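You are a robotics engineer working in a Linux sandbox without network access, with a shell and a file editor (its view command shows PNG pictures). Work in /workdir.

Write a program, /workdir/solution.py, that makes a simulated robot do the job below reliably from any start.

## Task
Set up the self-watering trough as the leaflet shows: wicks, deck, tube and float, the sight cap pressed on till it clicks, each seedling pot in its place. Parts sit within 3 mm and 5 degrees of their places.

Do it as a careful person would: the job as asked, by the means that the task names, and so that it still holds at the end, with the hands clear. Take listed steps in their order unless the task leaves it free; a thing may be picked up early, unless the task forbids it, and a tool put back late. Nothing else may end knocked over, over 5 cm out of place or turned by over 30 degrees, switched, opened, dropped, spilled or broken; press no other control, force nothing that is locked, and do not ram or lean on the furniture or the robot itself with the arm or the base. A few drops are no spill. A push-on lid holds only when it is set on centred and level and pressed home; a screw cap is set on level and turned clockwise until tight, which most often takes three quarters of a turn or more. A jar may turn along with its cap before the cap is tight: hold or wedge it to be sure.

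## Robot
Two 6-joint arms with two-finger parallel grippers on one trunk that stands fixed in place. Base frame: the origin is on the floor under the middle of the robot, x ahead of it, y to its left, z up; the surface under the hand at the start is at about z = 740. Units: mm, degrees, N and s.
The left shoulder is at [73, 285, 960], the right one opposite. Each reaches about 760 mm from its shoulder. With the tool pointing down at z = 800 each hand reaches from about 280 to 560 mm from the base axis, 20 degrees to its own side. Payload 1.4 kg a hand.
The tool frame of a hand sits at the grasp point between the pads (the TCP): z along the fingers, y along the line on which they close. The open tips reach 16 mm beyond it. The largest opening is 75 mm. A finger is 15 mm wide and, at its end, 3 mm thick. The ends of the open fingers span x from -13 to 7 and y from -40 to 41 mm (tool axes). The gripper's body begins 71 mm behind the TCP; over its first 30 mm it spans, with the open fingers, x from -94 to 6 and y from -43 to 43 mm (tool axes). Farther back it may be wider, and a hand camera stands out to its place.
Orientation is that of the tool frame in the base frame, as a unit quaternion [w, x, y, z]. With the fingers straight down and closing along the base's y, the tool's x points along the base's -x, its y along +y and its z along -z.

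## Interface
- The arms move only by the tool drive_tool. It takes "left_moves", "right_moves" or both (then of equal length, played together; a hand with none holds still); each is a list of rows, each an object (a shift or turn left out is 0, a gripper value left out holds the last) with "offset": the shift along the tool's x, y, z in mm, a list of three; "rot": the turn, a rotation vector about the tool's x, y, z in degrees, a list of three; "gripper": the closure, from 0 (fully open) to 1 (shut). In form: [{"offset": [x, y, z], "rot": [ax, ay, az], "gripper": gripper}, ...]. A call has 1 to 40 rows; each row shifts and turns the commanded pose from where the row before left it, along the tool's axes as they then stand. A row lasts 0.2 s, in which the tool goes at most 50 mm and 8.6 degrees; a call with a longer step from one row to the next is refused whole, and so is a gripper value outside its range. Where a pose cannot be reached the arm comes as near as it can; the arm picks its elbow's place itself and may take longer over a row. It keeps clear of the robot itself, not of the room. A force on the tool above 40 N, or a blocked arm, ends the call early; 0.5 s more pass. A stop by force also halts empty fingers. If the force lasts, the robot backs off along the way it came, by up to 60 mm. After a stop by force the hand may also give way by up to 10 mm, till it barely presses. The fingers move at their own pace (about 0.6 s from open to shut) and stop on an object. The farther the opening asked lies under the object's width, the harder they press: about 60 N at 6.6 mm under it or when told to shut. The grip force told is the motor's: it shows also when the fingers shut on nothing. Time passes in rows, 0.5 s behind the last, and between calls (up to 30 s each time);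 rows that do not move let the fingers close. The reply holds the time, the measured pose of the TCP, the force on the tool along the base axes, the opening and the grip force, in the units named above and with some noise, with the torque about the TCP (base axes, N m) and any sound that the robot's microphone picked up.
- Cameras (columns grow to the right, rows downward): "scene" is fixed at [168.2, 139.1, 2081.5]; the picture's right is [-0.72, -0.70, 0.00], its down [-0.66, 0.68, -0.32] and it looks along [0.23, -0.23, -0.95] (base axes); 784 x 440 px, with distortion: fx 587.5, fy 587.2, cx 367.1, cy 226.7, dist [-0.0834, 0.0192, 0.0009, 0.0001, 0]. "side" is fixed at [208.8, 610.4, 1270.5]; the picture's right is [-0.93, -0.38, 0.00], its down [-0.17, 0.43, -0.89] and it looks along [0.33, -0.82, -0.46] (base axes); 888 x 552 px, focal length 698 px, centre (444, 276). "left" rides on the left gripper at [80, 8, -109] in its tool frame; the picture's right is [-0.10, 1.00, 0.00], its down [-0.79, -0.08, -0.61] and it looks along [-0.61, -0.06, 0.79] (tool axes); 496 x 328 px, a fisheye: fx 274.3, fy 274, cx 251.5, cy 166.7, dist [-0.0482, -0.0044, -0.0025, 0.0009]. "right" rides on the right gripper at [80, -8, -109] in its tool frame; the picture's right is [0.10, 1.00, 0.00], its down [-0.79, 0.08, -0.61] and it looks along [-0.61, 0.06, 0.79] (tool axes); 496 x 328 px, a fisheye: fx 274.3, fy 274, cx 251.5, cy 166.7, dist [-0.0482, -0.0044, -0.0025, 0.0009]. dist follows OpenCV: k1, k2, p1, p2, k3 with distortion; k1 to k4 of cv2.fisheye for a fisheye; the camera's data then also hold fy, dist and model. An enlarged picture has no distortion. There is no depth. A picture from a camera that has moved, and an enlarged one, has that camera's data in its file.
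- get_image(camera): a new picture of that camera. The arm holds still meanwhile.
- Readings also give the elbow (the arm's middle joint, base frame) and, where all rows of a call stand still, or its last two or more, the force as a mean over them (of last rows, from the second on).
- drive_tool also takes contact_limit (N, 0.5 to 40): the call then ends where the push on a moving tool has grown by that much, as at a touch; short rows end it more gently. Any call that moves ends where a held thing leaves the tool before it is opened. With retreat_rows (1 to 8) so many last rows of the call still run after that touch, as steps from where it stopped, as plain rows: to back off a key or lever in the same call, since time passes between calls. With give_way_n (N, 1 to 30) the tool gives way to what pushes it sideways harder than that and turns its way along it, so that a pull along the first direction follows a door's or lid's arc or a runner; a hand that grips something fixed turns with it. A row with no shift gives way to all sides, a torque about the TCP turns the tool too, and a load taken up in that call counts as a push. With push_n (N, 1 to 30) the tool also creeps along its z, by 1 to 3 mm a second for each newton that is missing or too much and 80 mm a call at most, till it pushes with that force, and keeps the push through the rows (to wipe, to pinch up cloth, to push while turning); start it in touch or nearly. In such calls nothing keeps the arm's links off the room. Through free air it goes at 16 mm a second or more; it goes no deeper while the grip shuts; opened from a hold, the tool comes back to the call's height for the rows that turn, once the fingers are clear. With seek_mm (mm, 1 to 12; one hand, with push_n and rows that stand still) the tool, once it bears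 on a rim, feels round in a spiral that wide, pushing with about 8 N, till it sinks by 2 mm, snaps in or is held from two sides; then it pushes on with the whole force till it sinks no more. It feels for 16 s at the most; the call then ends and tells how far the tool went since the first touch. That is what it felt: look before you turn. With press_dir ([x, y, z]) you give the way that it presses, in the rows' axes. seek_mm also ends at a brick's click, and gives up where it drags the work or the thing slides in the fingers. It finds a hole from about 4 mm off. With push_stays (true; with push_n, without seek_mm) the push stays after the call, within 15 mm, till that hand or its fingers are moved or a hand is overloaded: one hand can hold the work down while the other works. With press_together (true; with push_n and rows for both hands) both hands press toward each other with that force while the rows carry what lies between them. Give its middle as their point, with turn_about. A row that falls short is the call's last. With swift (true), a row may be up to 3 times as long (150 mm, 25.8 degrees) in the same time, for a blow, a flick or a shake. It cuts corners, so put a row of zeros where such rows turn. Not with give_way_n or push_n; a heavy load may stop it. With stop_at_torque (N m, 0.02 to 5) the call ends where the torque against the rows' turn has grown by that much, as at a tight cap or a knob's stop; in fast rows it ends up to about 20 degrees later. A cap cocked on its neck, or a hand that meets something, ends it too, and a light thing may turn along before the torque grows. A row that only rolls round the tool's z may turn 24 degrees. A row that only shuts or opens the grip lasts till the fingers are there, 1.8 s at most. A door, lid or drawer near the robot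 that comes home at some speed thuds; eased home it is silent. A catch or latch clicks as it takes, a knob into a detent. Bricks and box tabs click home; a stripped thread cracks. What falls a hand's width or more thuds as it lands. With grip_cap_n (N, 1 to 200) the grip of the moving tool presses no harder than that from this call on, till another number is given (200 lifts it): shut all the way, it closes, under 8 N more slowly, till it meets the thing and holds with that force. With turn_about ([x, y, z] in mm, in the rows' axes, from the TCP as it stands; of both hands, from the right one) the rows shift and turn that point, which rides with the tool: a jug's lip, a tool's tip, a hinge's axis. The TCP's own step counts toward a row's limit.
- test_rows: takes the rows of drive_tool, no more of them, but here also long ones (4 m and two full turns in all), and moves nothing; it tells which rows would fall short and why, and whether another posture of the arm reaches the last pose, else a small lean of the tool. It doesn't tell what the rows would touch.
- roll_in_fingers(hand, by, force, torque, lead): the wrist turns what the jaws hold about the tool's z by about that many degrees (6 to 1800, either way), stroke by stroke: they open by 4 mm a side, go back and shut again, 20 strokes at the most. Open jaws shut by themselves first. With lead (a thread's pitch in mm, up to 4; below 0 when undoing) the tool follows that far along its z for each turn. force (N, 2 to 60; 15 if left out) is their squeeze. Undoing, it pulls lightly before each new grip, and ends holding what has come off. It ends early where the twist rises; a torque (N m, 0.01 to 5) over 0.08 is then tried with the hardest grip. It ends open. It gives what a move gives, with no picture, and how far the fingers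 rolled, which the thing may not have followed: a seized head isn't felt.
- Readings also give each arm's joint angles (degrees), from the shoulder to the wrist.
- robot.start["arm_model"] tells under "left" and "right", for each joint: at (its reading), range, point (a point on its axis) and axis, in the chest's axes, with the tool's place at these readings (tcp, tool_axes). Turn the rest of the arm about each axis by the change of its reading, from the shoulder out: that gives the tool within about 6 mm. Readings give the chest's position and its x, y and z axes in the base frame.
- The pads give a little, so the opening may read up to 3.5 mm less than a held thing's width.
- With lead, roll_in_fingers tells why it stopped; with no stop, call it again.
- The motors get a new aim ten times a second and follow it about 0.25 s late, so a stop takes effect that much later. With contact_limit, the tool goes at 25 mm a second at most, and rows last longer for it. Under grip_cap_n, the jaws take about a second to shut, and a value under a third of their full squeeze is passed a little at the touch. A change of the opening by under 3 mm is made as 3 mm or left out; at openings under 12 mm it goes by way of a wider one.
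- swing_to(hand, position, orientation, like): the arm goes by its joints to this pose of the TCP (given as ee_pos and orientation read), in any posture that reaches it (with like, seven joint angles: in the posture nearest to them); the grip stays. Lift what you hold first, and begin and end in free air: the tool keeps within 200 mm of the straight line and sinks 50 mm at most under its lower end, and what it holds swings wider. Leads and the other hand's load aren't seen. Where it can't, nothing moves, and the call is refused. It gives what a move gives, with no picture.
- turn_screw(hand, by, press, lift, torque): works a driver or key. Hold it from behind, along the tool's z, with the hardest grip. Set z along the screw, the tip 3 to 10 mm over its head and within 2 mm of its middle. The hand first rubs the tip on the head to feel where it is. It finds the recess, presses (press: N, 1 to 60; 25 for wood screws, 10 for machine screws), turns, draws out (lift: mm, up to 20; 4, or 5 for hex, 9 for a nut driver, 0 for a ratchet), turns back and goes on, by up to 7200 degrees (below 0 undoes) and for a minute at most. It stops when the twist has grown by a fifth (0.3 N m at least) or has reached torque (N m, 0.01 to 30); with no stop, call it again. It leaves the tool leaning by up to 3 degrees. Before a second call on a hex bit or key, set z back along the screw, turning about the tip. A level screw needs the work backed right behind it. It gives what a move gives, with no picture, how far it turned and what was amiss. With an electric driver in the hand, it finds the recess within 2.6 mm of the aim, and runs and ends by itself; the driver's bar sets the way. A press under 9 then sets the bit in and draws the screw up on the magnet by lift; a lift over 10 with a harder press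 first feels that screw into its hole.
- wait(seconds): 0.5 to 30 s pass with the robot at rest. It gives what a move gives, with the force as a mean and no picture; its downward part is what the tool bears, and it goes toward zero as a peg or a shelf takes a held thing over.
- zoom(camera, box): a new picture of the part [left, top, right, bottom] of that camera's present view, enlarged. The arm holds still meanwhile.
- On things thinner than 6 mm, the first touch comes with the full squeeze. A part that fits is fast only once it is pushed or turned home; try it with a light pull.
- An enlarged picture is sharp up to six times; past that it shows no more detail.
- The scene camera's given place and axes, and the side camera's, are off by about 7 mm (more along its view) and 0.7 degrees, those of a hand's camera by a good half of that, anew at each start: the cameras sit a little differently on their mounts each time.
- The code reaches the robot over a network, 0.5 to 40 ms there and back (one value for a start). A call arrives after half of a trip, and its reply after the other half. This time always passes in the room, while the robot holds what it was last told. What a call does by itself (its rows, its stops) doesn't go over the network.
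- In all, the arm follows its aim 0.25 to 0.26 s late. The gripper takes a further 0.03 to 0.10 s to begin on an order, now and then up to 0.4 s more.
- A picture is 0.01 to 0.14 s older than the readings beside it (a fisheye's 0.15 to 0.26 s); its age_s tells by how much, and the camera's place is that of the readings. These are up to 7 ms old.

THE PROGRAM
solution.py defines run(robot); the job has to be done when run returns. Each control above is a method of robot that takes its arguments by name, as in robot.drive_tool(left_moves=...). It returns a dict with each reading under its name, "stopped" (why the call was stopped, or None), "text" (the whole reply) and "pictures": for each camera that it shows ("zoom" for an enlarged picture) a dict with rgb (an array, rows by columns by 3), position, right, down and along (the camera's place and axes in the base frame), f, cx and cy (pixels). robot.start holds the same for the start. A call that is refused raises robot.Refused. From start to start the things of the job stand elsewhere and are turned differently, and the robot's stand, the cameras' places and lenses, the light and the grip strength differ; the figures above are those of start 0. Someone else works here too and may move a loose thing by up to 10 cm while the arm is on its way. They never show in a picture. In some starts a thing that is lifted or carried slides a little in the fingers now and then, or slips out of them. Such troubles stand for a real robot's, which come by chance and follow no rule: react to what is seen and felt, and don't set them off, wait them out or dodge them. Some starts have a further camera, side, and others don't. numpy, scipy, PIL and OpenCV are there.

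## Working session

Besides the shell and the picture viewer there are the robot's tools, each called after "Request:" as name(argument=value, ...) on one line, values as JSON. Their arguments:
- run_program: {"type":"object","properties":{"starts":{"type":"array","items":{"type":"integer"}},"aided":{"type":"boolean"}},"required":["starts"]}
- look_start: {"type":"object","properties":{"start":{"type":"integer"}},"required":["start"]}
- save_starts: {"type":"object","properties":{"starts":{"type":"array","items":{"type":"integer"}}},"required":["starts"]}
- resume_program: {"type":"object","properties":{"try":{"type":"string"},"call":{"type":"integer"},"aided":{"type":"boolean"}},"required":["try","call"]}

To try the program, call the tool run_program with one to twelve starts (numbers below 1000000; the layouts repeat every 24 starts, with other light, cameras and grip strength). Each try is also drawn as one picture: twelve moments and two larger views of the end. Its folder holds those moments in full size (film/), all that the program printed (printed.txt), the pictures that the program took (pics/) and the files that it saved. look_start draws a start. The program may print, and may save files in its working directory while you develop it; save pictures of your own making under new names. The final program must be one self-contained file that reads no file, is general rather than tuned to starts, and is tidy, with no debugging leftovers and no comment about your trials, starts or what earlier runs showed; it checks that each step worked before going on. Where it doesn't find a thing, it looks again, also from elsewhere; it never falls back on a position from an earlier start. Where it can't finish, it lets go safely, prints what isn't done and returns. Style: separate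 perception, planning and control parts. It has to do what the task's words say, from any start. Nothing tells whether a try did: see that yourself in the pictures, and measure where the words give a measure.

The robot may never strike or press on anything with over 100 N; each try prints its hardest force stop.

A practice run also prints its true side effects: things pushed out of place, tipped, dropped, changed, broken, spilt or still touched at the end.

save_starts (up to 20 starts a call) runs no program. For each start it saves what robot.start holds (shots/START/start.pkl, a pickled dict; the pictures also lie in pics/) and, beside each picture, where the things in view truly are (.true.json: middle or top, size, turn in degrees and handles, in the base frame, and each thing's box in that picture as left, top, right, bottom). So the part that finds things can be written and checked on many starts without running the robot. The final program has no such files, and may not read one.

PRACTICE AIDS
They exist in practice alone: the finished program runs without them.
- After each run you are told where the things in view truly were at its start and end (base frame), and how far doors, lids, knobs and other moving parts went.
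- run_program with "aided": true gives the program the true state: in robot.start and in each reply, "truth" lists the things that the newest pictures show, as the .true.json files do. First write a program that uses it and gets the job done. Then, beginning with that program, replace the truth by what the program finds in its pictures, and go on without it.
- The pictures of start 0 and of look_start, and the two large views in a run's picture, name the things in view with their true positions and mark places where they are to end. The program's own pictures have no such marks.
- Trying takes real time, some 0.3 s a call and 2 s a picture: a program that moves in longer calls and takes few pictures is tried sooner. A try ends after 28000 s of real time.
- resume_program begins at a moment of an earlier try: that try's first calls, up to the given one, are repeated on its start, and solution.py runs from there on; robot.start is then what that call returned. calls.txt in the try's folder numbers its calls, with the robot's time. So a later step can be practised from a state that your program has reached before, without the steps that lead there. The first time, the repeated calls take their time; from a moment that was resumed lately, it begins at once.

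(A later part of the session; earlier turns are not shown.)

```bash
cd /workdir; python3 dev/t61.py runs/058_*
```

```text
runs/058_start140432 
 tube  az 11 tilt 39 at [ 668. -162.  877.] 
      load -0.31 -0.06 -3.   -> rel [-2.65 -1.75 34.42] off 3.32 lean 0.2
 sight cap  az 9 tilt 70 at [ 663. -166.  878.] 
      load -0.31 -0.05 -3.   -> rel [-2.43 -0.35  0.24] off 2.45 lean 0.3
runs/058_start22524 
 tube  az -0 tilt 15 at [ 492. -230.  881.] 
      load  0.31  0.   -3.   -> rel [-1.47 -0.42 30.77] off 1.77 lean 0.5
 sight cap  az -50 tilt 65 at [ 485. -225.  878.] 
      load -0.24 -0.2  -3.   -> rel [-3.7  -4.64  7.21] off 5.96 lean 0.9
      load -0.51 -0.44 -3.   -> rel [-6.91 -7.72  6.64] off 10.38 lean 1.1
      load -0.51 -0.44 -3.   -> rel [-5.05 -2.58 -0.04] off 5.67 lean 0.2
runs/058_start519682 
 tube  az 29 tilt 35 at [571. -18. 872.] 
      load -0.27 -0.16 -3.   -> rel [-2.17 -2.13 29.1 ] off 3.01 lean 0.6
 sight cap  az 29 tilt 54 at [565. -17. 877.] 
      load -0.27 -0.16 -3.   -> rel [0.35 0.24 7.31] off 0.42 lean 0.6
      load -0.59 -0.34 -3.   -> rel [-3.32 -1.77  1.11] off 3.76 lean 0.4
runs/058_start57620 
 tube  az 20 tilt 50 at [660. -64. 877.] 
      load -0.3  -0.11 -3.   -> rel [-1.99 -1.2  35.22] off 2.30 lean 0.2
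 tube  az 20 tilt 49 at [659. -64. 875.] 
      load -0.3  -0.11 -3.   -> rel [-1.47 -2.52 32.39] off 2.85 lean 0.6
 tube  az 20 tilt 45 at [659. -61. 876.] 
      load -0.3  -0.11 -3.   -> rel [-2.98 -2.04 31.11] off 3.60 lean 1.0
 tube  az 20 tilt 46 at [658. -65. 869.] 
      load -0.3  -0.11 -3.   -> rel [-1.79 -2.57 33.44] off 3.11 lean 0.5
 tube  az 20 tilt 45 at [658. -64. 874.] 
      load -0.3  -0.11 -3.   -> rel [-2.18 -1.81 32.43] off 2.79 lean 0.7
 tube  az 20 tilt 47 at [655. -63. 875.] 
      load -0.3  -0.11 -3.   -> rel [-2.4  -1.24 30.65] off 2.67 lean 0.4
 tube  az 20 tilt 44 at [657. -65. 868.] 
      load -0.3  -0.11 -3.   -> rel [-3.1  -0.57 30.75] off 3.16 lean 1.0
runs/058_start606899 
 tube  az 20 tilt 29 at [545. -88. 878.] 
      load -0.29 -0.11 -3.   -> rel [-1.51 -1.83 30.33] off 2.30 lean 0.9
 sight cap  az -40 tilt 54 at [544. -77. 881.] 
      load -0.24  0.2  -3.   -> rel [-3.93  1.66  1.76] off 4.27 lean 0.7
runs/058_start84568 
 tube  az 10 tilt 15 at [ 535. -251.  877.] 
      load -0.31 -0.05 -3.   -> rel [-1.96 -1.59 32.47] off 2.57 lean 0.3
 sight cap  az 30 tilt 64 at [ 526. -254.  876.] 
      load -0.27 -0.16 -3.   -> rel [-0.82 -1.18  0.33] off 1.44 lean 0.7
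```

```bash
cd /workdir; head -60 runs/058_start57620/out.txt | cut -c1-170; grep -n "either_way\|check_ends\|fits_better_flipped" solution.py; ls runs/058_start57620/pics | head -30
```

```text
   find_fingers c2 -> True left
   find_fingers c4 -> True left
   find_fingers c7 -> True right
   find_fingers c9 -> True right
CHECKPOINT 10 advance
survey [c10 15s] 
   survey c14 -> None ['leaflet']
sight [c14 106s] trough
    settle 1 left [ 1.33  1.22 -1.59] 0.2 F [ 3.7 -0.1  0.7]
   find_fingers c17 -> True right
  m1 c18 trough/loose True n317 found 0.82 score 0.55 sur 3 d [-5.   12.78 -0.49] lean 1.2 at [ 667. -158.  740.]
  m2 c18 yellow pot/loose True n124 found 0.81 score 0.51 sur 4 d [ 1.95  1.47 -0.92] lean 0.8 at [ 577. -210.  740.]
  m3 c18 pink pot/loose True n123 found 0.80 score 0.48 sur 1 d [ 1.07  0.37 -0.61] lean 0.4 at [ 541. -120.  740.]
  m4 c18 parts block/loose True n35 found 1.00 score 0.60 sur 2 d [-1.81 -1.04 -0.12] lean 0.0 at [ 456. -187.  740.]
CHECKPOINT 18 advance
approach [c18 142s] wick right az 0 tilt 35 at [ 552. -288.  776.] -> az 0 tilt 35 at [ 660. -257.  785.] seat
    settle 0 left [ 0.79 -2.12 -1.31] 0.3 F [0.2 0.9 1.1]
  m5 c20 yellow pot/loose True n154 found 0.71 score 0.47 sur 4 d [ 2.54 -0.51 -3.69] lean 0.7 at [ 579. -211.  740.]
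  m6 c20 trough/loose True n80 found 0.84 score 0.60 sur 4 d [ 0.54 -0.83  1.02] lean 0.3 at [ 668. -159.  740.]
  m7 c20 wick/loose True n74 found 1.00 score 0.69 sur 0 d [ 0.7  -0.56 -0.26] lean 0.1 at [ 560. -289.  740.]
  m8 c20 wick/loose True n70 found 0.97 score 0.65 sur 1 d [ 1.1  -1.05 -0.39] lean 0.1 at [ 598. -334.  740.]
  m9 c20 parts block/loose True n19 found 1.00 score 0.64 sur 1 d [-0.9  -0.82 -0.  ] lean 0.1 at [ 457. -188.  740.]
  m- c20 float/loose None
take [c20 151s] wick right az 0 tilt 35 at [ 555. -289.  776.] w 14 play 7.0
  m10 c22 wick/loose True n70 found 1.00 score 0.67 sur 0 d [-0.82 -1.29 -0.48] lean 0.2 at [ 560. -290.  740.]
    settle 1 left [ 0.18  0.45 -0.56] 0.3 F [0.2 0.5 0.3]
    settle 3 left [-1.01 -0.14 -1.27] 0.1 F [-0.1  0.3  0. ]
  m11 c27 wick/loose True n72 found 0.97 score 0.63 sur 1 d [-0.86  0.97 -0.04] lean 0.2 at [ 560. -289.  740.]
    settle 2 left [0.26 0.47 1.25] 0.1 F [-1.7  0.1  0.1]
    settle 0 left [0.26 0.47 1.25] 0.1 F [-1.7  0.1  0.1]
   take c31 -> None gap 12.9 slip [-0.36  0.    0.55  0.    0.06  0.09]
CHECKPOINT 31 advance
    settle 0 left [0.08 0.3  0.56] 0.2 F [-1.8 -0.5  0.6]
  m12 c33 wick/held True n47 found 0.96 score 0.72 sur 1 d [-0.09  0.06 -0.27] lean 1.7 at [ 668. -257.  810.]
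insert [c33 177s] az -0 tilt 35 at [ 663. -257.  847.] drop 0 gap 12.9
  m13 c34 trough/loose True n293 found 0.90 score 0.60 sur 0 d [-1.67  0.15 -0.13] lean 0.1 at [ 667. -159.  740.]
    settle 3 left [ 0.55 -0.18  0.43] 0.1 F [-0.1  1.1 -0.3]
  m14 c38 trough/loose True n218 found 0.83 score 0.58 sur 2 d [ 0.52 -1.44  0.45] lean 0.3 at [ 667. -160.  740.]
  m- c38 wick/held None
   look_in c38 -> None rel [-1.53  1.69 12.9 ] off 2.32 lean 0.3
    settle 3 left [-0.96  0.   -1.41] 0.3 F [ 7.7  0.3 -0.3]
  m15 c42 trough/loose True n221 found 0.87 score 0.60 sur 3 d [ 1.07 -1.44 -0.87] lean 0.3 at [ 667. -160.  740.]
  m- c42 wick/held None
   look_in c42 -> None rel [ 0.73  1.62 15.91] off 1.72 lean 0.1
   lower c43 -> True to 4 w0 rel [-0.27  0.08  4.2 ] off 0.31 lean 0.2 F [-0.9  0.8 -0.2]
   lower c44 -> True to 0 w0 rel [-0.91  0.06  0.12] off 0.91 lean 0.2 F [ 0.   0.2 -0.3]
release [c44 198s] F [ 0.   0.2 -0.3]
    settle 0 left [-0.92  2.94  0.23] 0.6 F [-1.1 -0.5 -0.6]
  m16 c48 trough/loose True n146 found 0.77 score 0.54 sur 4 d [-0.96  2.59  0.69] lean 0.2 at [ 667. -160.  740.]
  m17 c48 wick/seated True n25 found 1.00 score 0.77 sur 4 d [-0.96 -0.2  -0.64] lean 1.4 at [ 666. -258.  748.]
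   sits c48 -> True wick rel [-0.97 -0.24 -0.58] off 1.00 lean 1.3
CHECKPOINT 48 advance
approach [c48 205s] wick right az 0 tilt 35 at [ 592. -334.  776.] -> az 0 tilt 35 at [ 661. -200.  785.] seat
    settle 1 left [ 4.14 -0.05  8.56] 1.0 F [-3.5  0.5  1.1]
  m18 c51 wick/loose True n68 found 1.00 score 0.69 sur 1 d [-1.33 -1.32 -2.36] lean 0.5 at [ 598. -334.  740.]
  m19 c51 trough/loose True n58 found 0.84 score 0.62 sur 2 d [ 1.77 -0.83  0.32] lean 0.1 at [ 667. -160.  740.]
  m20 c51 yellow pot/loose False n13 found 1.00 score 0.73 sur 0 d [0.28 0.48 0.12] lean 0.0 at [ 578. -210.  740.]
  m- c51 parts block/loose None
take [c51 212s] wick right az 0 tilt 35 at [ 592. -334.  776.] w 14 play 7.0
  m21 c53 wick/loose True n70 found 1.00 score 0.69 sur 0 d [-0.8   0.24  0.42] lean 0.1 at [ 597. -334.  740.]
781:def fits_better_flipped(view, shape, T, flip, covariance, screens):
1310:    def either_way(self, thing):
1329:            return self.either_way(thing) or pose[:3, 0] @ thing.pose[:3, 0] > 0
1496:    def check_ends(self, hand, view, thing):
1501:            if fits_better_flipped(view, thing.kind.shape, T, inv(thing.pose) @ turned, covariance, screens):
2118:            if t is thing and bench.either_way(thing) and not thing.sighted:
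2119:                eyes.check_ends(hand, view, thing)
000_left.json
000_left.png
000_right.json
000_right.png
000_scene.json
000_scene.png
000_side.json
000_side.png
002_zoom.json
002_zoom.png
004_zoom.json
004_zoom.png
008_zoom.json
008_zoom.png
010_zoom.json
010_zoom.png
013_zoom.json
013_zoom.png
014_zoom.json
014_zoom.png
015_zoom.json
015_zoom.png
016_zoom.json
016_zoom.png
020_zoom.json
020_zoom.png
021_zoom.json
021_zoom.png
024_zoom.json
024_zoom.png
```

```bash
cd /workdir; cat src/e_teyes.py
```

```text
# ======================================================================================
# Perception: asking the cameras
# ======================================================================================

class Eyes:
    """Takes pictures and brings the bench up to date from them."""

    def __init__(self, robot, bench, hands):
        self.bench, self.belief, self.hands = bench, bench.belief, hands
        self.scene = Camera(robot, "scene", Belief())
        self.overhead = self.last_survey = None

    def survey(self):
        """Looks over the whole table with the scene camera, in tiles that are fine enough for the small parts."""
        n = int(np.clip(np.ceil((self.scene.pose[2, 3] - TABLE) / self.scene.lens["f"] / 1.3), 2, 4))
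        tile = self.scene.size / n
        view = plan_view([self.scene.zoom(tile * corner - tile / 30, tile * corner + tile * 31 / 30)
                          for corner in itertools.product(range(n), repeat=2)])
        self.overhead = self.overhead or Node(self.belief, None, view.told, variances((7, 7, 12), 0.7))
        self.last_survey = self.bench.survey(self.overhead, view, [hand.outline() for hand in self.hands])
        self.map_clutter()

    def map_clutter(self):
        self.last_survey.eye = self.overhead.pose
        self.bench.clutter = Clutter(self.last_survey)

    def find_fingers(self, hand):
        """Measures where the hand's camera sits from the outline of the empty fingers."""
        view = hand.camera.look_at(apply(hand.pose, [(0, 0, 12), (-10, 0, -40)]), hand.gap / 2 + 14)
        fit = fit_shape(view, finger_outline(hand.gap), *self.belief.expect(hand.camera, hand.tool))
        if fit and fit.found > 0.6:
            self.belief.update(hand.camera, hand.tool, fit)
        return bool(fit) and fit.found > 0.6

    def picture(self, hand, things, margin):
        """A picture that shows the things whole."""
        return hand.camera.look_at(np.vstack([t.corners for t in things]), margin)

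    def screens(self, hand, thing):
        """What may hide the thing from the hand's camera."""
        back, others = inv(hand.camera.pose), [t for t in self.bench.things if t.state != "lost" and t is not thing]
        doubt = [0.6 + 2 * np.sqrt(np.trace(self.belief.expect(thing, t)[1][:3, :3]) / 3) for t in others]
        return [(hand_shape(round(hand.gap * 2) / 2), back @ hand.pose, 0.8)] + [
            (t.kind.shape, back @ t.pose, min(grow, 3)) for t, grow in zip(others, doubt)
            if np.linalg.norm(t.middle - thing.middle) < 220 + t.kind.radius]

    def in_sight(self, hand, view, thing):
        """How many of the thing's edge samples the picture should show."""
        return len(Samples(view, thing.kind.shape, inv(hand.camera.pose) @ thing.pose, self.screens(hand, thing)))

    def measure(self, hand, view, thing):
        """Fits the thing in a picture. True: found; False: it isn't there; None: too little of it is in sight.

        While the fit is poor it searches more widely, and also without blur, in which other things' edges mislead less.
        """
        if self.in_sight(hand, view, thing) < 14:
            return None
        screens = self.screens(hand, thing)
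        T, covariance = self.belief.expect(hand.camera, thing)
        best = moved = None
        for share, blur, enough in ((0.05, 12, 0.8), (0.05, 2, 0.75), (1, 12, 0.75), (1, 2, 0.6), (12, 12, 1)):
            shaken = share * thing.shake()
            fit = fit_shape(view, thing.kind.shape, T, 1.5 * covariance + shaken, screens, blur)
            if fit and fit.count >= 14 and (not best or fit.score > best.score + 0.04):
                best, moved = fit.blurred(variances(0.08, 0.08)), shaken
            if best and best.found >= enough:
                break
        surprising = best and best.surprise(T, covariance) > 20
        if not best or best.found < (0.5 if surprising or not thing.sighted else 0.4):
            return False
        if surprising:
            pushed = moved + level_variances(thing.pose, (40, 40, 0), (0, 0, 10))
            explains = best.surprise(T, covariance) - best.surprise(T, covariance + pushed) > 16
            thing.doubt(pushed if thing.state == "loose" and explains else moved)
        self.belief.update(hand.camera, thing, best)
        return True

    def check_ends(self, hand, view, thing):
        """Turns the thing's estimate round if the picture shows it the other way round."""
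        T, covariance = self.belief.expect(hand.camera, thing)
        covariance, screens = 1.5 * covariance + thing.shake(), self.screens(hand, thing)
        for turned in thing.kind.lookalikes(thing.pose):
            if fits_better_flipped(view, thing.kind.shape, T, inv(thing.pose) @ turned, covariance, screens):
                return thing.rest(turned, 6, 3)

    def search(self, hand, thing, point, within, guesses=()):
        """Looks for a lost thing at some guessed poses, and lying or standing anywhere round a point."""
        kind, view = thing.kind, hand.camera.look_at(ring_points(within + 20, 0, n=8) + point, 15)
        for other in self.bench.neighbours(point, within):
            self.measure(hand, view, self.bench.stand_in(other))
        eye = hand.camera.pose
        screens = [(hand_shape(FULL_GAP), inv(eye) @ hand.pose, 0.8)] + [
            (t.kind.shape, inv(eye) @ t.pose, 1.5) for t in self.bench.standing()]
        rough = sweep(view, eye, kind.shape, fallen_poses(kind), self.bench.perches(kind, point, within),
                      lambda pose, spots: (spots, np.zeros(len(spots))), 3)
        poses, fits = distinct(rough, kind, 3, 21), []
        poses += [other for pose in poses for other in kind.lookalikes(pose)]
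        for pose, in_sight in [(pose, 0) for pose in guesses] + [(pose, 0.6) for pose in poses]:
            T, covariance = inv(eye) @ pose, level_variances(pose, (4, 4, 7), (6, 6, 4))
            fit = fit_shape(view, kind.shape, T, covariance, screens)
            clear = fit and fit.count >= 25 and fit.seen > in_sight and fit.found > 0.65 and fit.score > 0.3
            if (clear and fit.surprise(T, covariance) < 15 and thing.refutations(eye @ fit.pose) < 2
                    and self.bench.fits_with(thing, eye @ fit.pose)):
                fits.append(fit)
        if fits:
            fit = max(fits, key=lambda f: f.score + 0.1 * f.seen)
            thing.put(None, eye @ fit.pose, variances(8, 10))
            thing.state, thing.sighted, thing.concealed = "loose", False, True
            self.belief.update(hand.camera, thing, fit.blurred(variances(1, 1)))
            self.last_survey.explain(kind, thing.pose)
            self.map_clutter()
        return bool(fits)
```

```bash
cd /workdir; cat src/b_parts.py
```

```text
# ======================================================================================
# Models of the parts and of the hand
# ======================================================================================

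TABLE = 740.0
ANY = np.zeros(3)
LIGHT = np.ones(3) / 3
RED = np.array([1.0, -0.7, -0.3])
WOOD = np.array([0.6, 0.2, -0.8])
POT_CUES = {"pink": (1.0, -1.3, 0.3), "yellow": (0.4, 0.4, -0.8), "blue": (-0.9, 0.0, 0.9)}

WICK_SEATS = (-98.0, -40.0, 40.0)        # along the trough, whose +x end takes the tube
TUBE_SEAT = 98.0
POT_SEATS = {"pink": -98.0, "yellow": -40.0, "blue": 40.0}      # as the leaflet shows them
FLOOR, SOCKET_TOP, LEDGE, RIM = 8.4, 18.4, 50.0, 62.0
PLATE = 4.0                              # the deck's thickness
CAP_DEPTH = 8.0                          # how far the cap goes onto the tube
LEAFLET_DEPTH, LEAFLET_TOP = 134.0, 265.0
# a finger's sections in the tool frame: z, x of the back edge, thickness
FINGER = [(16, -5, 2.6), (1.5, -18, 5.3), (-12, -30, 7.6), (-37.5, -57, 18.3), (-57, -92, 26)]


def trough_shape():
    s = Shape().bound((0, 0, 31), 145)
    s.solid(box((-134, 134), (-39, 39), (1, LEDGE - 0.5)), box((-127.1, 127.1), (-32.1, 32.1), (FLOOR - 0.1, 80)))
    flare = [(i * x, j * y, z) for i in (1, -1) for j in (1, -1) for x, y, z in ((128, 33, 40), (134.9, 39.9, 72))]
    s.solid(box((-134, 134), (-39, 39), (LEDGE - 0.5, RIM - 0.7)), hull(flare))
    s.rectangle(133.8, 38.8, RIM - 0.8, (-1, -1), ANY, facing=(-1, 0))
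    s.rectangle(132.3, 37.3, RIM - 0.3, (1, 0), ANY, facing=(1, -0.25))
    s.rectangle(127.05, 32.1, LEDGE - 0.4, (1, 0), LIGHT, 9, facing=(-1, 0))
    s.rectangle(129.95, 35.1, LEDGE + 0.1, (-1, 0), LIGHT, 9, facing=(-1, 0))
    s.rectangle(126.6, 31.85, FLOOR, (-1, 0), LIGHT, 9, facing=(-1, 0))
    for i, j in itertools.product((1, -1), repeat=2):
        for away in ((-i, 0, 0), (0, -j, 0)):
            s.line((134.2 * i, 39.1 * j, 6), (134.2 * i, 39.1 * j, 58), (-i, -j, 0), ANY, facing=away)
    for x, inner in [(x, 8.95) for x in WICK_SEATS] + [(TUBE_SEAT, 13.85)]:
        s.solid(drum(inner + 2.3, FLOOR, inner + 2.3, SOCKET_TOP, x), drum(inner + 0.2, 0, inner + 0.2, 30, x))
        s.circle(inner, SOCKET_TOP, (1, 0), LIGHT, x, 16, facing=(-1, 0.1))
        s.circle(inner + 2.45, SOCKET_TOP, (-1, 0), LIGHT, x, 16, facing=(1, 0))
    return s


def deck_shape():
    holes = [(x, 21.25) for x in WICK_SEATS] + [(TUBE_SEAT, 12.85)]
    s = Shape().bound((0, 0, 10), 136)
    s.solid(box((-129, 129), (-34, 34), (0, PLATE)), *[drum(r + 0.2, -8, r + 0.2, 12, x) for x, r in holes])
    s.solid(box((-6, 6), (-16, 16), (0, 29)))
    s.rectangle(129, 34.05, PLATE, (-1, 0), LIGHT, 8)
    for x, r in holes:
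        s.circle(r, PLATE, (1, 0), LIGHT, x, 32)
    return s


def block_shape():
    s = Shape().bound((0, 0, 8), 120).solid(box((-115, 115), (-22, 22), (0, 17)))
    s.rectangle(115, 22, 17, (-1, 0), WOOD, facing=(-1, 0))
    s.rectangle(115, 22, 0, (-1, 1), WOOD, facing=(1, 0))
    return s


def leaflet_shape():
    """The leaning card, from the middle of its lower edge on; x runs along that edge."""
    corners = [(-210, 0, 1), (210, 0, 1), (210, LEAFLET_DEPTH, LEAFLET_TOP), (-210, LEAFLET_DEPTH, LEAFLET_TOP)]
    s = Shape().bound((0, 67, 132), 260).solid(hull(corners + [(x, y + 2, z - 1) for x, y, z in corners]))
    for a, b, inside, step in ((0, 1, (0, 1, 0), 7), (1, 2, (-1, 0, 0), 12), (3, 0, (1, 0, 0), 12)):
        s.line(corners[a], corners[b], inside, ANY, step)
    return s


def wick_shape():
    return Shape().bound((0, 0, 18), 20).turned([(5.4, 0), (7, 2.8), (7, 33.2), (5.4, 36)], RED)


def tube_shape():
    s = Shape().bound((0, 0, 35), 38).turned([(12, 0), (12, 70)], ANY, drum(9.1, -8, 9.1, 78))
    for z, face in ((0, -1), (70, 1)):
        s.circle(8.85, z, (1, 0), LIGHT, n=32, facing=(0, face))
    s.circle(12, 70, (-1, 0), ANY, n=32, facing=(1, 0))
    return s


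def float_shape():
    s = Shape().bound((0, 0, 44), 46).turned([(6.1, 0), (8.05, 3.2), (8.05, 20.2), (2.86, 23.3)], ANY)
    s.circle(8.05, 20.2, (-1, 1), LIGHT, n=32, facing=(1, 0))
    return s.turned([(2.86, 23.3), (2.86, 62.5), (4.3, 62.5), (6.44, 65.25), (6.44, 85.25), (4.3, 88)], RED)


def cap_shape(line):
    """The collar and the two rings on the glass, which look `line` mm wide."""
    s = Shape().bound((0, 0, 25), 30).turned([(15.1, 0), (15.1, 11.0)], ANY, drum(12, -8, 12, 20))
    s.circle(12.3, 0, (1, 0), LIGHT, n=32, facing=(0, -1))
    for z, side in itertools.product((25.4, 41.4), (1, -1)):
        s.circle(13.35, z + side * line / 2, (0, side), LIGHT, n=32, facing=(1, 0))
    if line > 2:
        s.cones.append((13.25, 14, 13.25, 48, ANY, 10))
    return s


def pot_shape(colour):
    s = Shape().bound((0, 0, 25), 36).turned([(17.2, 0), (19.7, 30), (25, 30), (25, 50.1)], POT_CUES[colour])
    s.circle(25, 50.1, (-1, 0), LIGHT, n=32, facing=(1, 0))
    s.circle(22.93, 50.1, (1, 0), LIGHT, n=32, facing=(-1, 0))
    return s


def finger_outline(gap):
    """The fingers' dark outline as the hand's camera sees it, in the tool frame."""
    lines = [((5.84, 2.9, 14.5), (5.78, 6.86, -7.5), (0, -1, 0), 0),
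             ((6.12, 9.34, -16.5), (6.06, 18.24, -37.5), (0, -1, 0), 0),
             ((6.5, 0.3, 14.0), (6.5, 1.5, 14.0), (-1, 0, -1), 0),
             ((-17.9, 0.12, 1.5), (-44.1, 1.9, -27.5), (0, 1, 0), 30),
             ((-5.4, 0.12, 15.0), (-11.8, 0.12, 8.5), (0, 1, 0), 30),
             ((3.5, 0.12, 15.6), (-3.5, 0.12, 15.6), (0, 1, 0), 60)]
    s = Shape()
    for side, (a, b, inside, least_gap) in itertools.product((1, -1), lines):
        if gap > least_gap:
            ends = (np.array([a, b]) + (0, gap / 2, 0)) * (1, side, 1)
            s.line(*ends, np.array(inside) * (1, side, 1), -LIGHT, min(2.0, np.linalg.norm(ends[1] - ends[0]) / 4))
    return s


def finger_points(gap, side):
    """Corners of one finger's convex pieces in the tool frame."""
    pieces = [[(x, y, z) for z, back, thick in part for x in (6.3, back) for y in (0, thick)]
              for part in (FINGER[:3], FINGER[2:])]
    return [(np.array(piece, float) + (0, gap / 2, 0)) * (1, side, 1) for piece in pieces]


@functools.lru_cache(None)
def hand_shape(gap):
    """The fingers and the gripper's body as solids that hide things from the hand's camera."""
    s = Shape().bound((-40, 0, -60), 150)
    for side in (1, -1):
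        for piece in finger_points(gap, side):
            s.solid(hull(piece))
    return s.solid(box((-94, 8), (-46, 46), (-101, -56)))


def hand_balls(gap):
    """Balls (x, y, z, radius) in the tool frame that outline the fingers, the body and the camera."""
    z, back, thick = np.array(FINGER).T
    balls = []
    for level in (16, 11, 6, 1, -5, -11, -17, -23, -30, -37, -44, -51, -57):
        x0, y1 = np.interp(-level, -z, back), np.interp(-level, -z, thick)
        across = np.linspace(x0, 6.3, int(np.ceil((6.3 - x0) / 12)) + 1)
        corners = [(x, y1) for x in across] + [(x0, 0), (6.3, 0)]
        balls += [(x, side * (gap / 2 + y), level, max(0, -level - 20) / 12) for x, y in corners for side in (1, -1)]
    balls += [(x, y, -76, 17) for x in (-82, -56, -30, -4) for y in (-32, 0, 32)]
    balls += [(x, 0, -117, 12) for x in (5, 25, 45, 62)] + [(85, -7, -116, 21), (85, 7, -116, 21)]
    return np.array(balls + [(-44, 0, -110, 34), (-44, 0, -160, 36)], float)


class Grasp:
    """A way to hold a part: the tool's pose in the part's frame and the width between the pads."""

    PAD = np.array([0.0, 0.0, 10.0])      # the middle of the pads' bearing part, in the tool frame

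    def __init__(self, R, height, width, penalty):
        self.pose, self.width, self.penalty = frame(R, height * UP - R @ self.PAD), width, penalty


def side_grasps(height, width, tilts, best=20, penalty=0.0, azimuths=(0,)):
    """Grasps with the pads on a part's sides; tilts far from the `best` one cost more."""
    return [Grasp(tool_rotation(azimuth, tilt), height, width, penalty + ((abs(tilt) - best) / 25) ** 2)
            for azimuth in azimuths for tilt in tilts]


def cross_grasps(height, width):
    """For a part that lies: the fingers point across its axis rather than along it."""
    tilts = (60, 65, 70, 90, 105, 120, 130, 140, -40, -45, -50, -60, -75, -90, -105, -120)
    return side_grasps(height, width, tilts, 90, 0.5)


def end_grasps(length, penalty):
    """For a part that lies: a pad on each of its ends."""
    return [Grasp(about(0, turn), length / 2, length, penalty) for turn in (90, -90)]


class Kind:
    """What the program knows of a sort of part.

    `steps` are the (radius, top) of a round part, which may spin freely about its axis;
    `slabs` are the (x, y, half length, half width, top) of the others.
    Where the ends differ but look nearly alike, `pivots` are the points of its axis about which they may be confused.
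    """

    def __init__(self, name, shape, grasps=(), steps=(), slabs=(), squeeze=15,
                 reversible=False, pivots=(), far_shape=None):
        self.name, self.shape, self.grasps, self.squeeze = name, shape, grasps, squeeze
        self.steps, self.slabs, self.pivots, self.round = steps, slabs, pivots, bool(steps)
        self.reversible = reversible                 # either end will do
        self.far_shape = far_shape or shape          # how it looks to the scene camera
        self.height = max(row[-1] for row in steps or slabs)
        self.radius = max([r for r, _ in steps] + [np.hypot(abs(x) + a, abs(y) + b) for x, y, a, b, _ in slabs])
        self.spare = max(10.5 - self.radius, 0)      # a thin part that lies is held higher, for the fingertips' sake

    def lookalikes(self, T):
        """The poses in which the part, with its ends changed over, looks much as it does at pose T."""
        return [turned_about(T, pivot, 180) for pivot in self.pivots]

    def prisms(self, T):
        """Upright prisms (x, y, yaw, half length, half width, rounding, top) that enclose the part at pose T."""
        rows = [(*apply(T, (x, y, 0))[:2], heading(T[:3, 0]), a, b, 0, T[2, 3] + top) for x, y, a, b, top in self.slabs]
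        lean = np.hypot(*T[:2, 2])
        for r, top in self.steps:
            ends = apply(T, [(0, 0, 0), (0, 0, top)])
            half = max(top * lean / 2 - 0.6 * r * lean, 0)
            rows.append((*ends.mean(0)[:2], heading(T[:3, 2]), half, 0, r, ends[:, 2].max() + r * lean))
        return rows

    def corners(self):
        """Points whose hull encloses the part."""
        if self.round:
            return np.vstack([ring_points(r, z, n=12) for r, top in self.steps for z in (0, top)])
        return np.array([(x + i * a, y + j * b, z) for x, y, a, b, top in self.slabs
                         for i in (1, -1) for j in (1, -1) for z in (0, top)], float)

    def balls(self):
        """Balls that outline the part in its own frame."""
        if self.round:
            r, top = self.steps[0]
            return np.array([(0, 0, z, r) for z in np.linspace(r, max(top - r, r), 5)], float)
        _, _, a, b, _ = self.slabs[0]
        return np.array([(x, y, 3, 3) for x in np.linspace(3 - a, a - 3, 19) for y in np.linspace(3 - b, b - 3, 5)])


UPRIGHT = (0, 8, 15, 22, 29, 35, 40, 45, 50, 55)
WALLS = [(0, 0, 135, 40, SOCKET_TOP)] + [
    wall for s in (1, -1) for wall in ((0, 38 * s, 135, 2, RIM), (133 * s, 0, 2, 40, RIM),
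                                       (0, 36 * s, 135, 4, LEDGE), (131 * s, 0, 4, 40, LEDGE))]
TROUGH = Kind("trough", trough_shape(), slabs=WALLS, pivots=[0])
LEAFLET = Kind("leaflet", leaflet_shape(), slabs=[(0, 67, 210, 67, 0), (0, LEAFLET_DEPTH, 210, 0, LEAFLET_TOP)])
BLOCK = Kind("parts block", block_shape(), slabs=[(0, 0, 115, 22, 17)])
WICK = Kind("wick", wick_shape().pale(33), side_grasps(22, 14, UPRIGHT) + side_grasps(28, 14, UPRIGHT, penalty=0.7)
            + side_grasps(31, 14, UPRIGHT[4:], penalty=3) + cross_grasps(26, 14) + end_grasps(36, 2),
            steps=[(7, 36)], reversible=True, far_shape=wick_shape())
DECK = Kind("deck", deck_shape(), side_grasps(16, 12, UPRIGHT, azimuths=(90, -90))
            + side_grasps(17, 32, (-15, 0, 10, 20, 30, 40), 10, 8, (0, 180)),
            slabs=[(0, 0, 129, 34, PLATE), (0, 0, 6, 16, 29)], squeeze=40, pivots=[0])
TUBE = Kind("tube", tube_shape(), side_grasps(58, 24, UPRIGHT) + cross_grasps(55, 24),
            steps=[(12, 70)], squeeze=25, reversible=True)
FLOAT = Kind("float", float_shape(), side_grasps(76, 13, UPRIGHT) + cross_grasps(76, 13), steps=[(8, 88)])
CAP = Kind("sight cap", cap_shape(0.74), side_grasps(28, 26.5, UPRIGHT + (60, 65, 70), 35)
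           + side_grasps(38, 26.5, (45, 50, 55), 35, 0.5) + cross_grasps(28, 26.5)[3:] + end_grasps(50, 2),
           steps=[(15, 50)], squeeze=35, pivots=[25, 5.5], far_shape=cap_shape(3.4))
POTS = {colour: Kind(colour + " pot", pot_shape(colour), side_grasps(43, 50, UPRIGHT) + cross_grasps(41, 50),
                     steps=[(25, 50), (20, 94)], squeeze=20) for colour in POT_SEATS}
```

```bash
cd /workdir; sed -n '/^def fit_shape/,/^class \|^# ====/p' src/c_edges.py | head -130; sed -n '/^def fits_better_flipped/,$p' src/c_edges.py; sed -n '/def either_way/,/def stand_in/p' solution.py | head -70; cat dev/vm.py
```

```text
def fit_shape(view, shape, T, covariance, screens=(), coarsest=12):
    """The best fit of a shape that is expected at T (camera frame) with this covariance of its twist."""
    covariance = covariance + np.diag([1e-4] * 3 + [1e-8] * 3)
    root, prior_info = np.linalg.cholesky(covariance), np.linalg.inv(covariance)
    starts = [T] + search_poses(view, shape, T, root, screens, coarsest, np.random.default_rng(0))
    fits = [refine_pose(view, shape, start, T, prior_info, screens) for start in starts]
    return max((f for f in fits if f), key=lambda f: f.score, default=None)


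def fits_better_flipped(view, shape, T, flip, covariance, screens):
    """Whether a shape that is expected at T clearly fits better at T @ flip; the flip is a half turn."""
    fits = [fit_shape(view, shape, T @ F, adjoint(inv(F)) @ covariance @ adjoint(inv(F)).T, screens)
            for F in (np.eye(4), flip)]
    if not all(fits):
        return False
    T = fits[0].pose if fits[0].support > fits[1].support else fits[1].pose @ flip
    kept, changed = (fit_shape(view, shape, pose, variances(1, 0.5), screens) for pose in (T, T @ flip))
    plausible = kept and changed and changed.found > 0.6 and changed.score > kept.score - 0.03
    return bool(plausible and changed.support > 1.06 * kept.support)


def fits_better_flipped(view, shape, T, flip, covariance, screens):
    """Whether a shape that is expected at T clearly fits better at T @ flip; the flip is a half turn."""
    fits = [fit_shape(view, shape, T @ F, adjoint(inv(F)) @ covariance @ adjoint(inv(F)).T, screens)
            for F in (np.eye(4), flip)]
    if not all(fits):
        return False
    T = fits[0].pose if fits[0].support > fits[1].support else fits[1].pose @ flip
    kept, changed = (fit_shape(view, shape, pose, variances(1, 0.5), screens) for pose in (T, T @ flip))
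    plausible = kept and changed and changed.found > 0.6 and changed.score > kept.score - 0.03
    return bool(plausible and changed.support > 1.06 * kept.support)


    def either_way(self, thing):
        """Whether the thing's ends may be mistaken; a trough with parts in it can't have turned round unnoticed."""
        filled = thing is self.trough and any(t.state == "seated" for t in self.things)
        return bool(thing.kind.pivots) and not filled

    def standing(self, without=()):
        """The things whose places are known and that no hand holds."""
        return [t for t in self.things if t.state in ("loose", "seated") and t not in without]

    def neighbours(self, point, within):
        """The loose things round a point, the largest first."""
        near = [t for t in self.standing([self.leaflet])
                if t.state == "loose" and np.linalg.norm(t.middle - point) < within + t.kind.radius]
        return sorted(near, key=lambda t: -t.kind.radius)

    def fits_with(self, thing, pose):
        """Whether a pose agrees with what is known: the place isn't taken, and a filled trough hasn't turned round."""
        middle = apply(pose, thing.kind.shape.centre)
        if thing is self.trough:
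            return self.either_way(thing) or pose[:3, 0] @ thing.pose[:3, 0] > 0
        on_leaflet = (np.abs(apply(inv(self.leaflet.pose), middle)[:2] - (0, 150)) < (210, 150)).all()
        if on_leaflet and self.leaflet.state != "lost":
            return False
        return not any(np.linalg.norm((t.middle - middle)[:2]) < 11 for t in self.standing()
                       if t.kind is thing.kind or {t.kind, thing.kind} == {WICK, FLOAT})

    def hidden_share(self, points, eye, without):
        """The share of the points that other things hide from an eye."""
        hidden = [t.kind.shape.hides(apply(inv(t.pose), points), apply(inv(t.pose), eye), 1.0)
                  for t in self.standing(without)]
        return np.any(hidden, axis=0).mean()

    def perches(self, kind, point, within):
        """Spots round a point, with their heights over the table, on which a part may have come to rest."""
        spots = spots_round(point, within, 3.0 if kind.round else 6.0)
        perches, inside = [spots], (LEDGE + PLATE,) if self.deck.state == "seated" else (FLOOR + 3, 30, RIM)
        for base, half, levels in ((self.trough, (135, 40), inside), (self.block, (115, 22), (BLOCK.height,))):
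            over = np.abs(apply(inv(base.pose), spots)[:, :2]) < np.array(half) + (0 if kind.round else 90)
            perches += [spots[over.all(1)] + level * UP for level in levels if base.state == "loose"]
        return np.vstack(perches)

    def survey(self, viewer, view, arms):
        """Brings all things up to date from a plan view; `arms` are the joints' places of the arms in it."""
        survey = Survey(view, viewer.pose)
        for points in arms:
            survey.overlook(points, 70)
        for thing in self.standing():
            if thing.state == "loose" and not thing.concealed and not self._confirm(survey, viewer, thing):
                thing.lose()
        for thing in self.things:
            if thing.state == "lost":
                self._search(survey, viewer, thing)
            if thing.state in ("loose", "seated") and (thing.state == "loose" or self.trough.state == "loose"):
                survey.explain(thing.kind, thing.pose)
        return survey

    def _confirm(self, survey, viewer, thing):
        """Whether the thing still is where it was."""
        thing.doubt(level_variances(thing.pose, (1, 1, 0), (0, 0, 0.5)))
        T, covariance = self.belief.expect(viewer, thing)
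        screens = [(t.kind.shape, inv(viewer.pose) @ t.pose, 1.0) for t in self.standing([thing])]
        fit = fit_shape(survey.view, thing.kind.far_shape, T, covariance + variances(1, 0.5), screens)
        return bool(fit) and (fit.score > 0.85 * self.SURE.get(thing.kind, 0.27) or fit.seen < 0.25)

    def _search(self, survey, viewer, thing):
        """Looks for a lost thing in the plan view; the more false finds there were, the better a fit has to be."""
        kind, misled = thing.kind, sum(weight for _, weight in thing.refuted)
        least = self.SURE.get(kind, 0.27) * (1 + 0.1 * misled)
        if kind is not TROUGH and self.trough.state == "lost":
            return
from lib import *
def stream(p):
    f=open(p,'rb'); L=[]
    while True:
        try: L.append(pickle.load(f))
        except EOFError: return L
KINDS={k.name:k for k in (TROUGH,LEAFLET,BLOCK,WICK,DECK,TUBE,FLOAT,CAP,*POTS.values())}
def rundir(r): return sorted(glob.glob(f'/workdir/runs/{r}*'))[0]
def getview(run,call):
    d=rundir(run); calls=[int(l.split()[0]) for l in open(d+'/calls.txt') if 'zoom' in l]; files=sorted(glob.glob(d+'/pics/*_zoom.png'),key=lambda f:int(os.path.basename(f).split('_')[0]))
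    if os.path.exists(d+'/zooms.txt'): calls=[int(x) for x in open(d+'/zooms.txt')]
    p=files[calls.index(call)-len(calls)][:-4]; j=json.load(open(p+'.json')); j['rgb']=cv2.imread(p+'.png')[:,:,::-1].copy(); return View(j)
def scr(m): return [(hand_shape(round(m['gap']*2)/2) if n=='hand' else KINDS[n].shape,p,g) for n,p,g in m['screens']]
def meas(run): return stream(rundir(run)+'/meas.pkl')
if __name__=='__main__':
    run=sys.argv[1]; M=meas(run); ims=[]
    for c in sys.argv[2:]:
        raw=c.endswith('r'); c=int(c.rstrip('r')); v=getview(run,c); im=draw(v,[],gain=1.4)
        for m in M:
            if m['call']==c and not raw:
                for T,col in((m['T'],(255,120,0)),(m['fit'],(0,255,0))):
                    if T is not None:
                        for p in Samples(v,KINDS[m['kind']].shape,T,scr(m)).pixels: cv2.circle(im,tuple(np.round(p*16).astype(int)),18,col,-1,cv2.LINE_AA,4)
        cv2.putText(im,str(c),(5,18),0,0.6,(0,255,255),2); ims.append(im)
    grid(ims,min(3,len(ims)))
```

View /workdir/runs/058_start57620/pics/021_zoom.png

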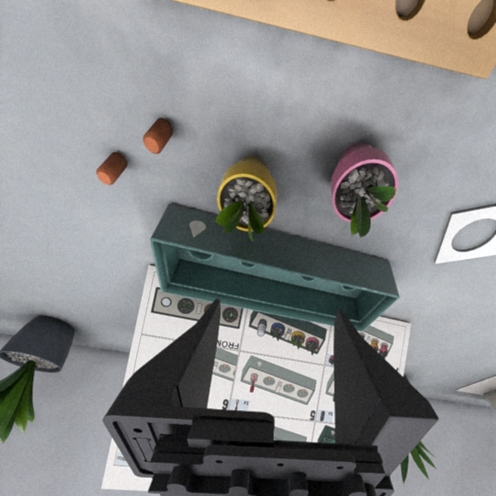

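```bash
cd /workdir; sed -n '/^class Samples/,/^def search_poses/p' src/c_edges.py;  sed -n '/^def refine_pose/,/^def fit_shape/p' src/c_edges.py; sed -n '/def viewpoints/,/def search_places/p' src/f_plan.py; cd dev; python3 vm.py 058_start57620 18 34 38 48
```

```text
class Samples:
    """The visible edge samples of a shape at the pose T (in the camera's frame)."""

    def __init__(self, view, shape, T, screens):
        eye = inv(T)[:3, 3]
        rows = shape.edges_from(eye)
        X = apply(T, rows[:, :3])
        keep = (X[:, 2] > 20) & view.holds(view.project(X))
        keep[keep] = ~shape.hides(rows[keep, :3], eye, -0.25)
        unscreened = keep.sum()
        for other, pose, grow in screens:
            back = inv(pose)
            keep[keep] = ~other.hides(apply(back, X[keep]), back[:3, 3], grow)
        self.seen = keep.sum() / max(unscreened, 1)
        rows, X = rows[keep], X[keep]
        pixels = view.project(X)
        tangent = view.project(X + 0.1 * rows[:, 3:6] @ T[:3, :3].T) - pixels
        normals = unit(tangent[:, ::-1] * (1, -1))
        inside = ((view.project(X + 0.1 * unit(rows[:, 6:9]) @ T[:3, :3].T) - pixels) * normals).sum(1)
        scale = 0.1 * view.f / X[:, 2]
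        clear = (np.abs(inside) > 0.12 * scale) & (np.linalg.norm(tangent, axis=1) > 0.1 * scale)
        self.points, self.cues, self.pixels = rows[clear, :3], rows[clear, 9:], pixels[clear]
        self.normals = (normals * np.sign(inside)[:, None])[clear]
        X = X[clear]
        self.scale = view.f / X[:, 2]
        moves = [np.broadcast_to(a, X.shape) for a in T[:3, :3].T]
        moves += [np.cross(a, X - T[:3, 3]) for a in T[:3, :3].T]
        moves = np.stack(moves, -1)
        self.jacobian = (moves[:, :2] - (X[:, :2] / X[:, 2:])[:, :, None] * moves[:, 2:]) * self.scale[:, None, None]

    def __len__(self):
        return len(self.points)


class Fit:
    """A shape's pose in a picture: the twist from `pose` that the edges ask for is inv(info) @ pull."""

    def __init__(self, pose, info, pull, samples, found, score):
        self.pose, self.info, self.pull = pose, info, pull
        self.count, self.seen = len(samples), samples.seen      # edge samples, and the share that nothing screens
        self.found, self.score = found, score                   # the share that lies on edges, and how well

    @property
    def support(self):
        """The score, weighted by how much of the shape is in sight."""
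        return self.score * np.sqrt(self.count)

    def blurred(self, covariance):
        """The same fit, trusted no further than this covariance."""
        soften = np.linalg.inv(np.eye(6) + self.info @ covariance)
        self.info, self.pull = soften @ self.info, soften @ self.pull
        return self

    def surprise(self, T, covariance):
        """The squared distance, in standard deviations, from an expected pose."""
        pull = self.info @ twist_between(T, self.pose) + self.pull
        step = np.linalg.solve(np.eye(6) + self.info @ covariance, pull)
        return step @ covariance @ step


def saturate(response):
    """Limits an edge's strength, so that strong edges don't outweigh the rest of an outline."""
    return response / (np.abs(response) + 0.15)


def search_poses(view, shape, T, root, screens, coarsest, rng):
def refine_pose(view, shape, T, prior, prior_info, screens):
    """Robust least squares on the edges, from the pose T on. Edges of one cue share an unknown bias."""
    for reach in (6, 4, 3, 3):
        samples = Samples(view, shape, T, screens)
        if len(samples) < 8:
            return None
        offsets, strength = edge_offsets(view, samples, reach)
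        group = np.unique(samples.cues @ (1, 2, 4), return_inverse=True)[1]
        A = np.c_[np.einsum("ni,nik->nk", samples.normals, samples.jacobian), np.eye(group.max() + 1)[group]]
        noise = np.hypot(0.35, 0.12 * samples.scale)
        trust = np.clip((strength - 0.03) / 0.08, 0, 1)
        known = np.eye(A.shape[1]) / (0.8 * noise.mean()) ** 2
        known[:6, :6] = prior_info
        back, d = np.r_[twist_between(T, prior), np.zeros(A.shape[1] - 6)], np.zeros(A.shape[1])
        for width in (reach / 1.5, reach / 2.5, reach / 3.5, reach / 3.5):
            weight = trust / noise ** 2 / (1 + ((offsets - A @ d) / np.maximum(width, 1.5 * noise)) ** 2) ** 2
            weight *= min(1.0, 40 / len(samples))
            info = A.T @ (A * weight[:, None])
            d = np.linalg.solve(info + known, A.T @ (weight * offsets) + known @ back)
        T, left = twisted(T, d[:6]), offsets - A @ d
    close = np.exp(-0.5 * (left / (2 * noise)) ** 2)
    found = float(np.mean((np.abs(left) < 2.5 * noise) & (trust > 0.4)))
    back = twist_between(T, prior)
    score = float(np.mean(close * saturate(strength))) - 0.002 * back @ prior_info @ back
    info = info[:6, :6] - info[:6, 6:] @ np.linalg.solve((info + known)[6:, 6:], info[6:, :6])
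    return Fit(T, info, A[:, :6].T @ (weight * left), samples, found, score)


def fit_shape(view, shape, T, covariance, screens=(), coarsest=12):
    def viewpoints(self, hands, points, distance, *without):
        """Up to three (hand, tool pose) from which a camera sees the points from different sides; the best first."""
        room, target, views = self.room(), points.mean(0), []
        turn, tilt, slope, farther = np.array(list(itertools.product(
            (0, 45, -45, 90, -90), range(-15, 60, 5), (0.45, 0.2), (1, 1.2, 1.45)))).T
        for hand in hands:
            R = tool_rotation(heading(target - hand.arm.base) + turn, tilt)
            sights = unit(R[:, :, 2] - slope[:, None] * R[:, :, 0])
            eyes = target - sights * distance * farther[:, None]
            poses = frame(R, eyes - R @ hand.camera.local[:3, 3])
            q, slack = hand.arm.solve(poses)
            slant = np.arccos(-sights[:, 2]) / DEG
            costs = (slant / 35) ** 2 + np.abs(turn) / 120 + 2 * farther - 2 * slope + (q[:, 4] / 45) ** 2
            good = np.flatnonzero(slack > 5)
            good = good[np.argsort(costs[good])[:120]]
            views += [(costs[i] + 8 * self.bench.hidden_share(points, eyes[i], without), sights[i], hand, poses[i])
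                      for i in good[room.arm_clearance(hand.arm, q[good], hand_balls(FULL_GAP)) >= FAR]]
        chosen = []
        for view in sorted(views, key=lambda v: v[0]):
            if len(chosen) < 3 and all(angle_between(view[1], other[1]) > 20 for other in chosen):
                chosen.append(view)
        return [view[2:] for view in chosen]

    def search_places(self, thing):
```

View /workdir/v/a.png

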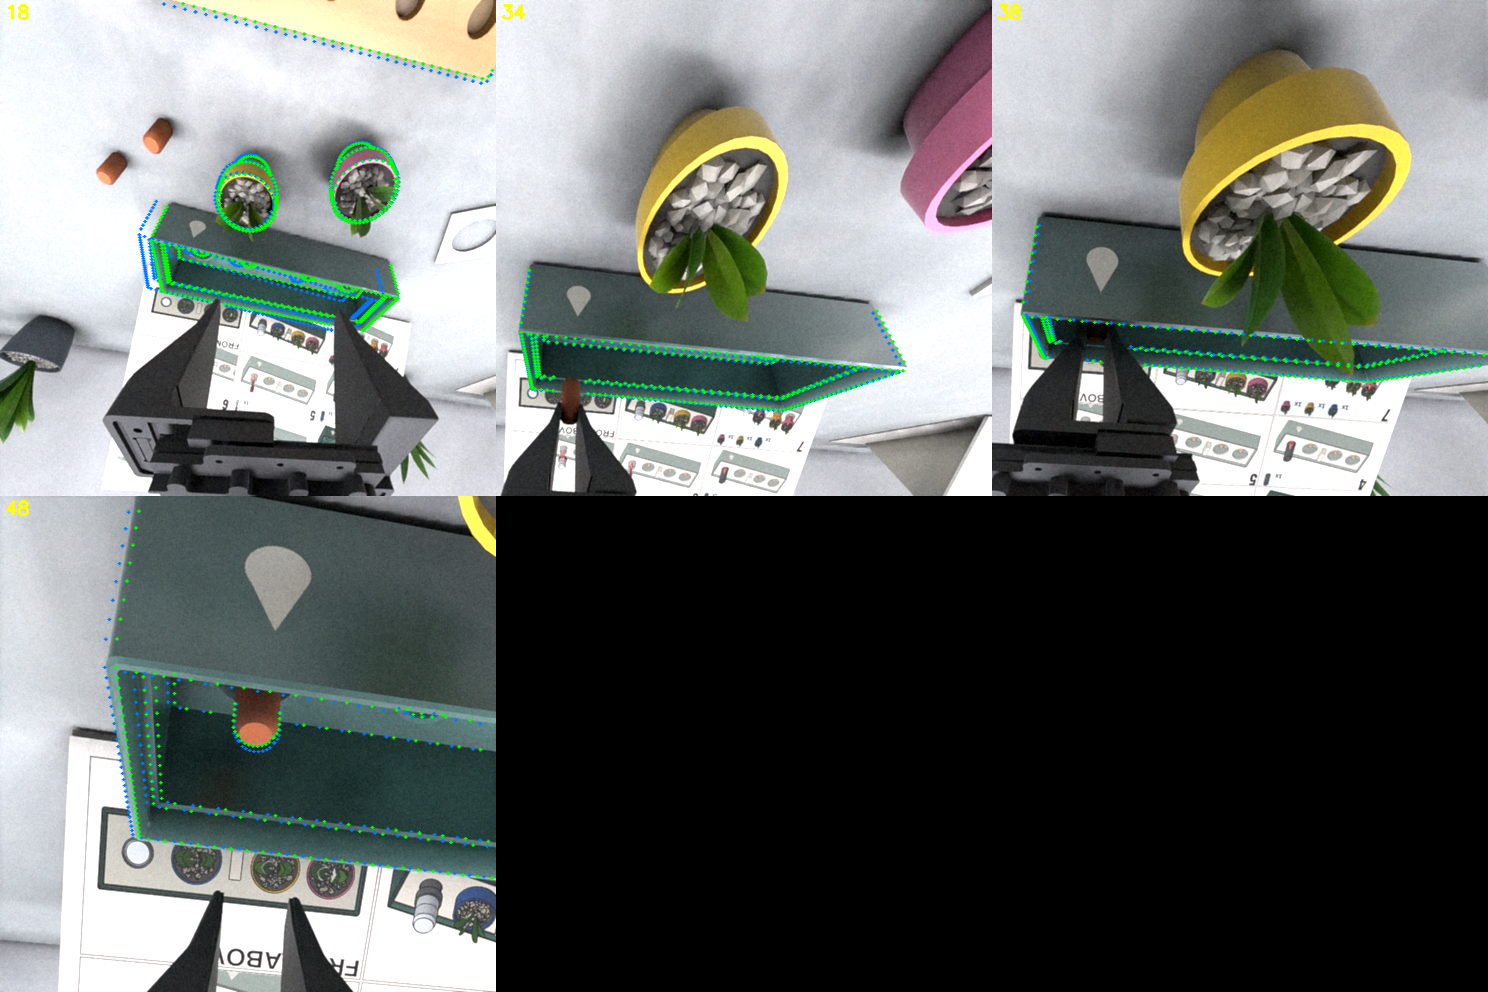

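```bash
cd /workdir/dev; cat > t62.py <<'E'
from vm import *
ims=[]
for r in sorted(os.listdir('../runs')):
    if not r[:3] in('058','056','050','048'): continue
    try: M=meas(r)
    except Exception: continue
    ms=[m for m in M if m['kind']=='trough' and m['fit'] is not None][:1]+[m for m in M if m['kind']=='trough' and m['fit'] is not None][2:3]
    row=[]
    for m in ms:
        v=getview(r,m['call']); T=m['fit']; eye=inv(T)[:3,3]; s=np.sign(eye[1])
        x,z=np.meshgrid(np.arange(-140,140,.5),np.arange(66,-2,-.5)); P=np.stack([x,np.full_like(x,39.1*s),z],-1).reshape(-1,3)
        px=v.project(apply(T,P)).reshape(*x.shape,2).astype(np.float32)
        base=draw(v,[],gain=1.0); im=cv2.remap(base,px[...,0],px[...,1],cv2.INTER_LINEAR)
        cv2.putText(im,f'{r[9:]} side {s:.0f} slant {np.degrees(np.arctan2(abs(eye[1])-39,eye[2]-30)):.0f}',(150,16),0,0.5,(0,255,255),1); row.append(im)
    ims+=row
print(len(ims)); grid(ims[:39],3)
E
python3 t62.py
```

```text
36
```

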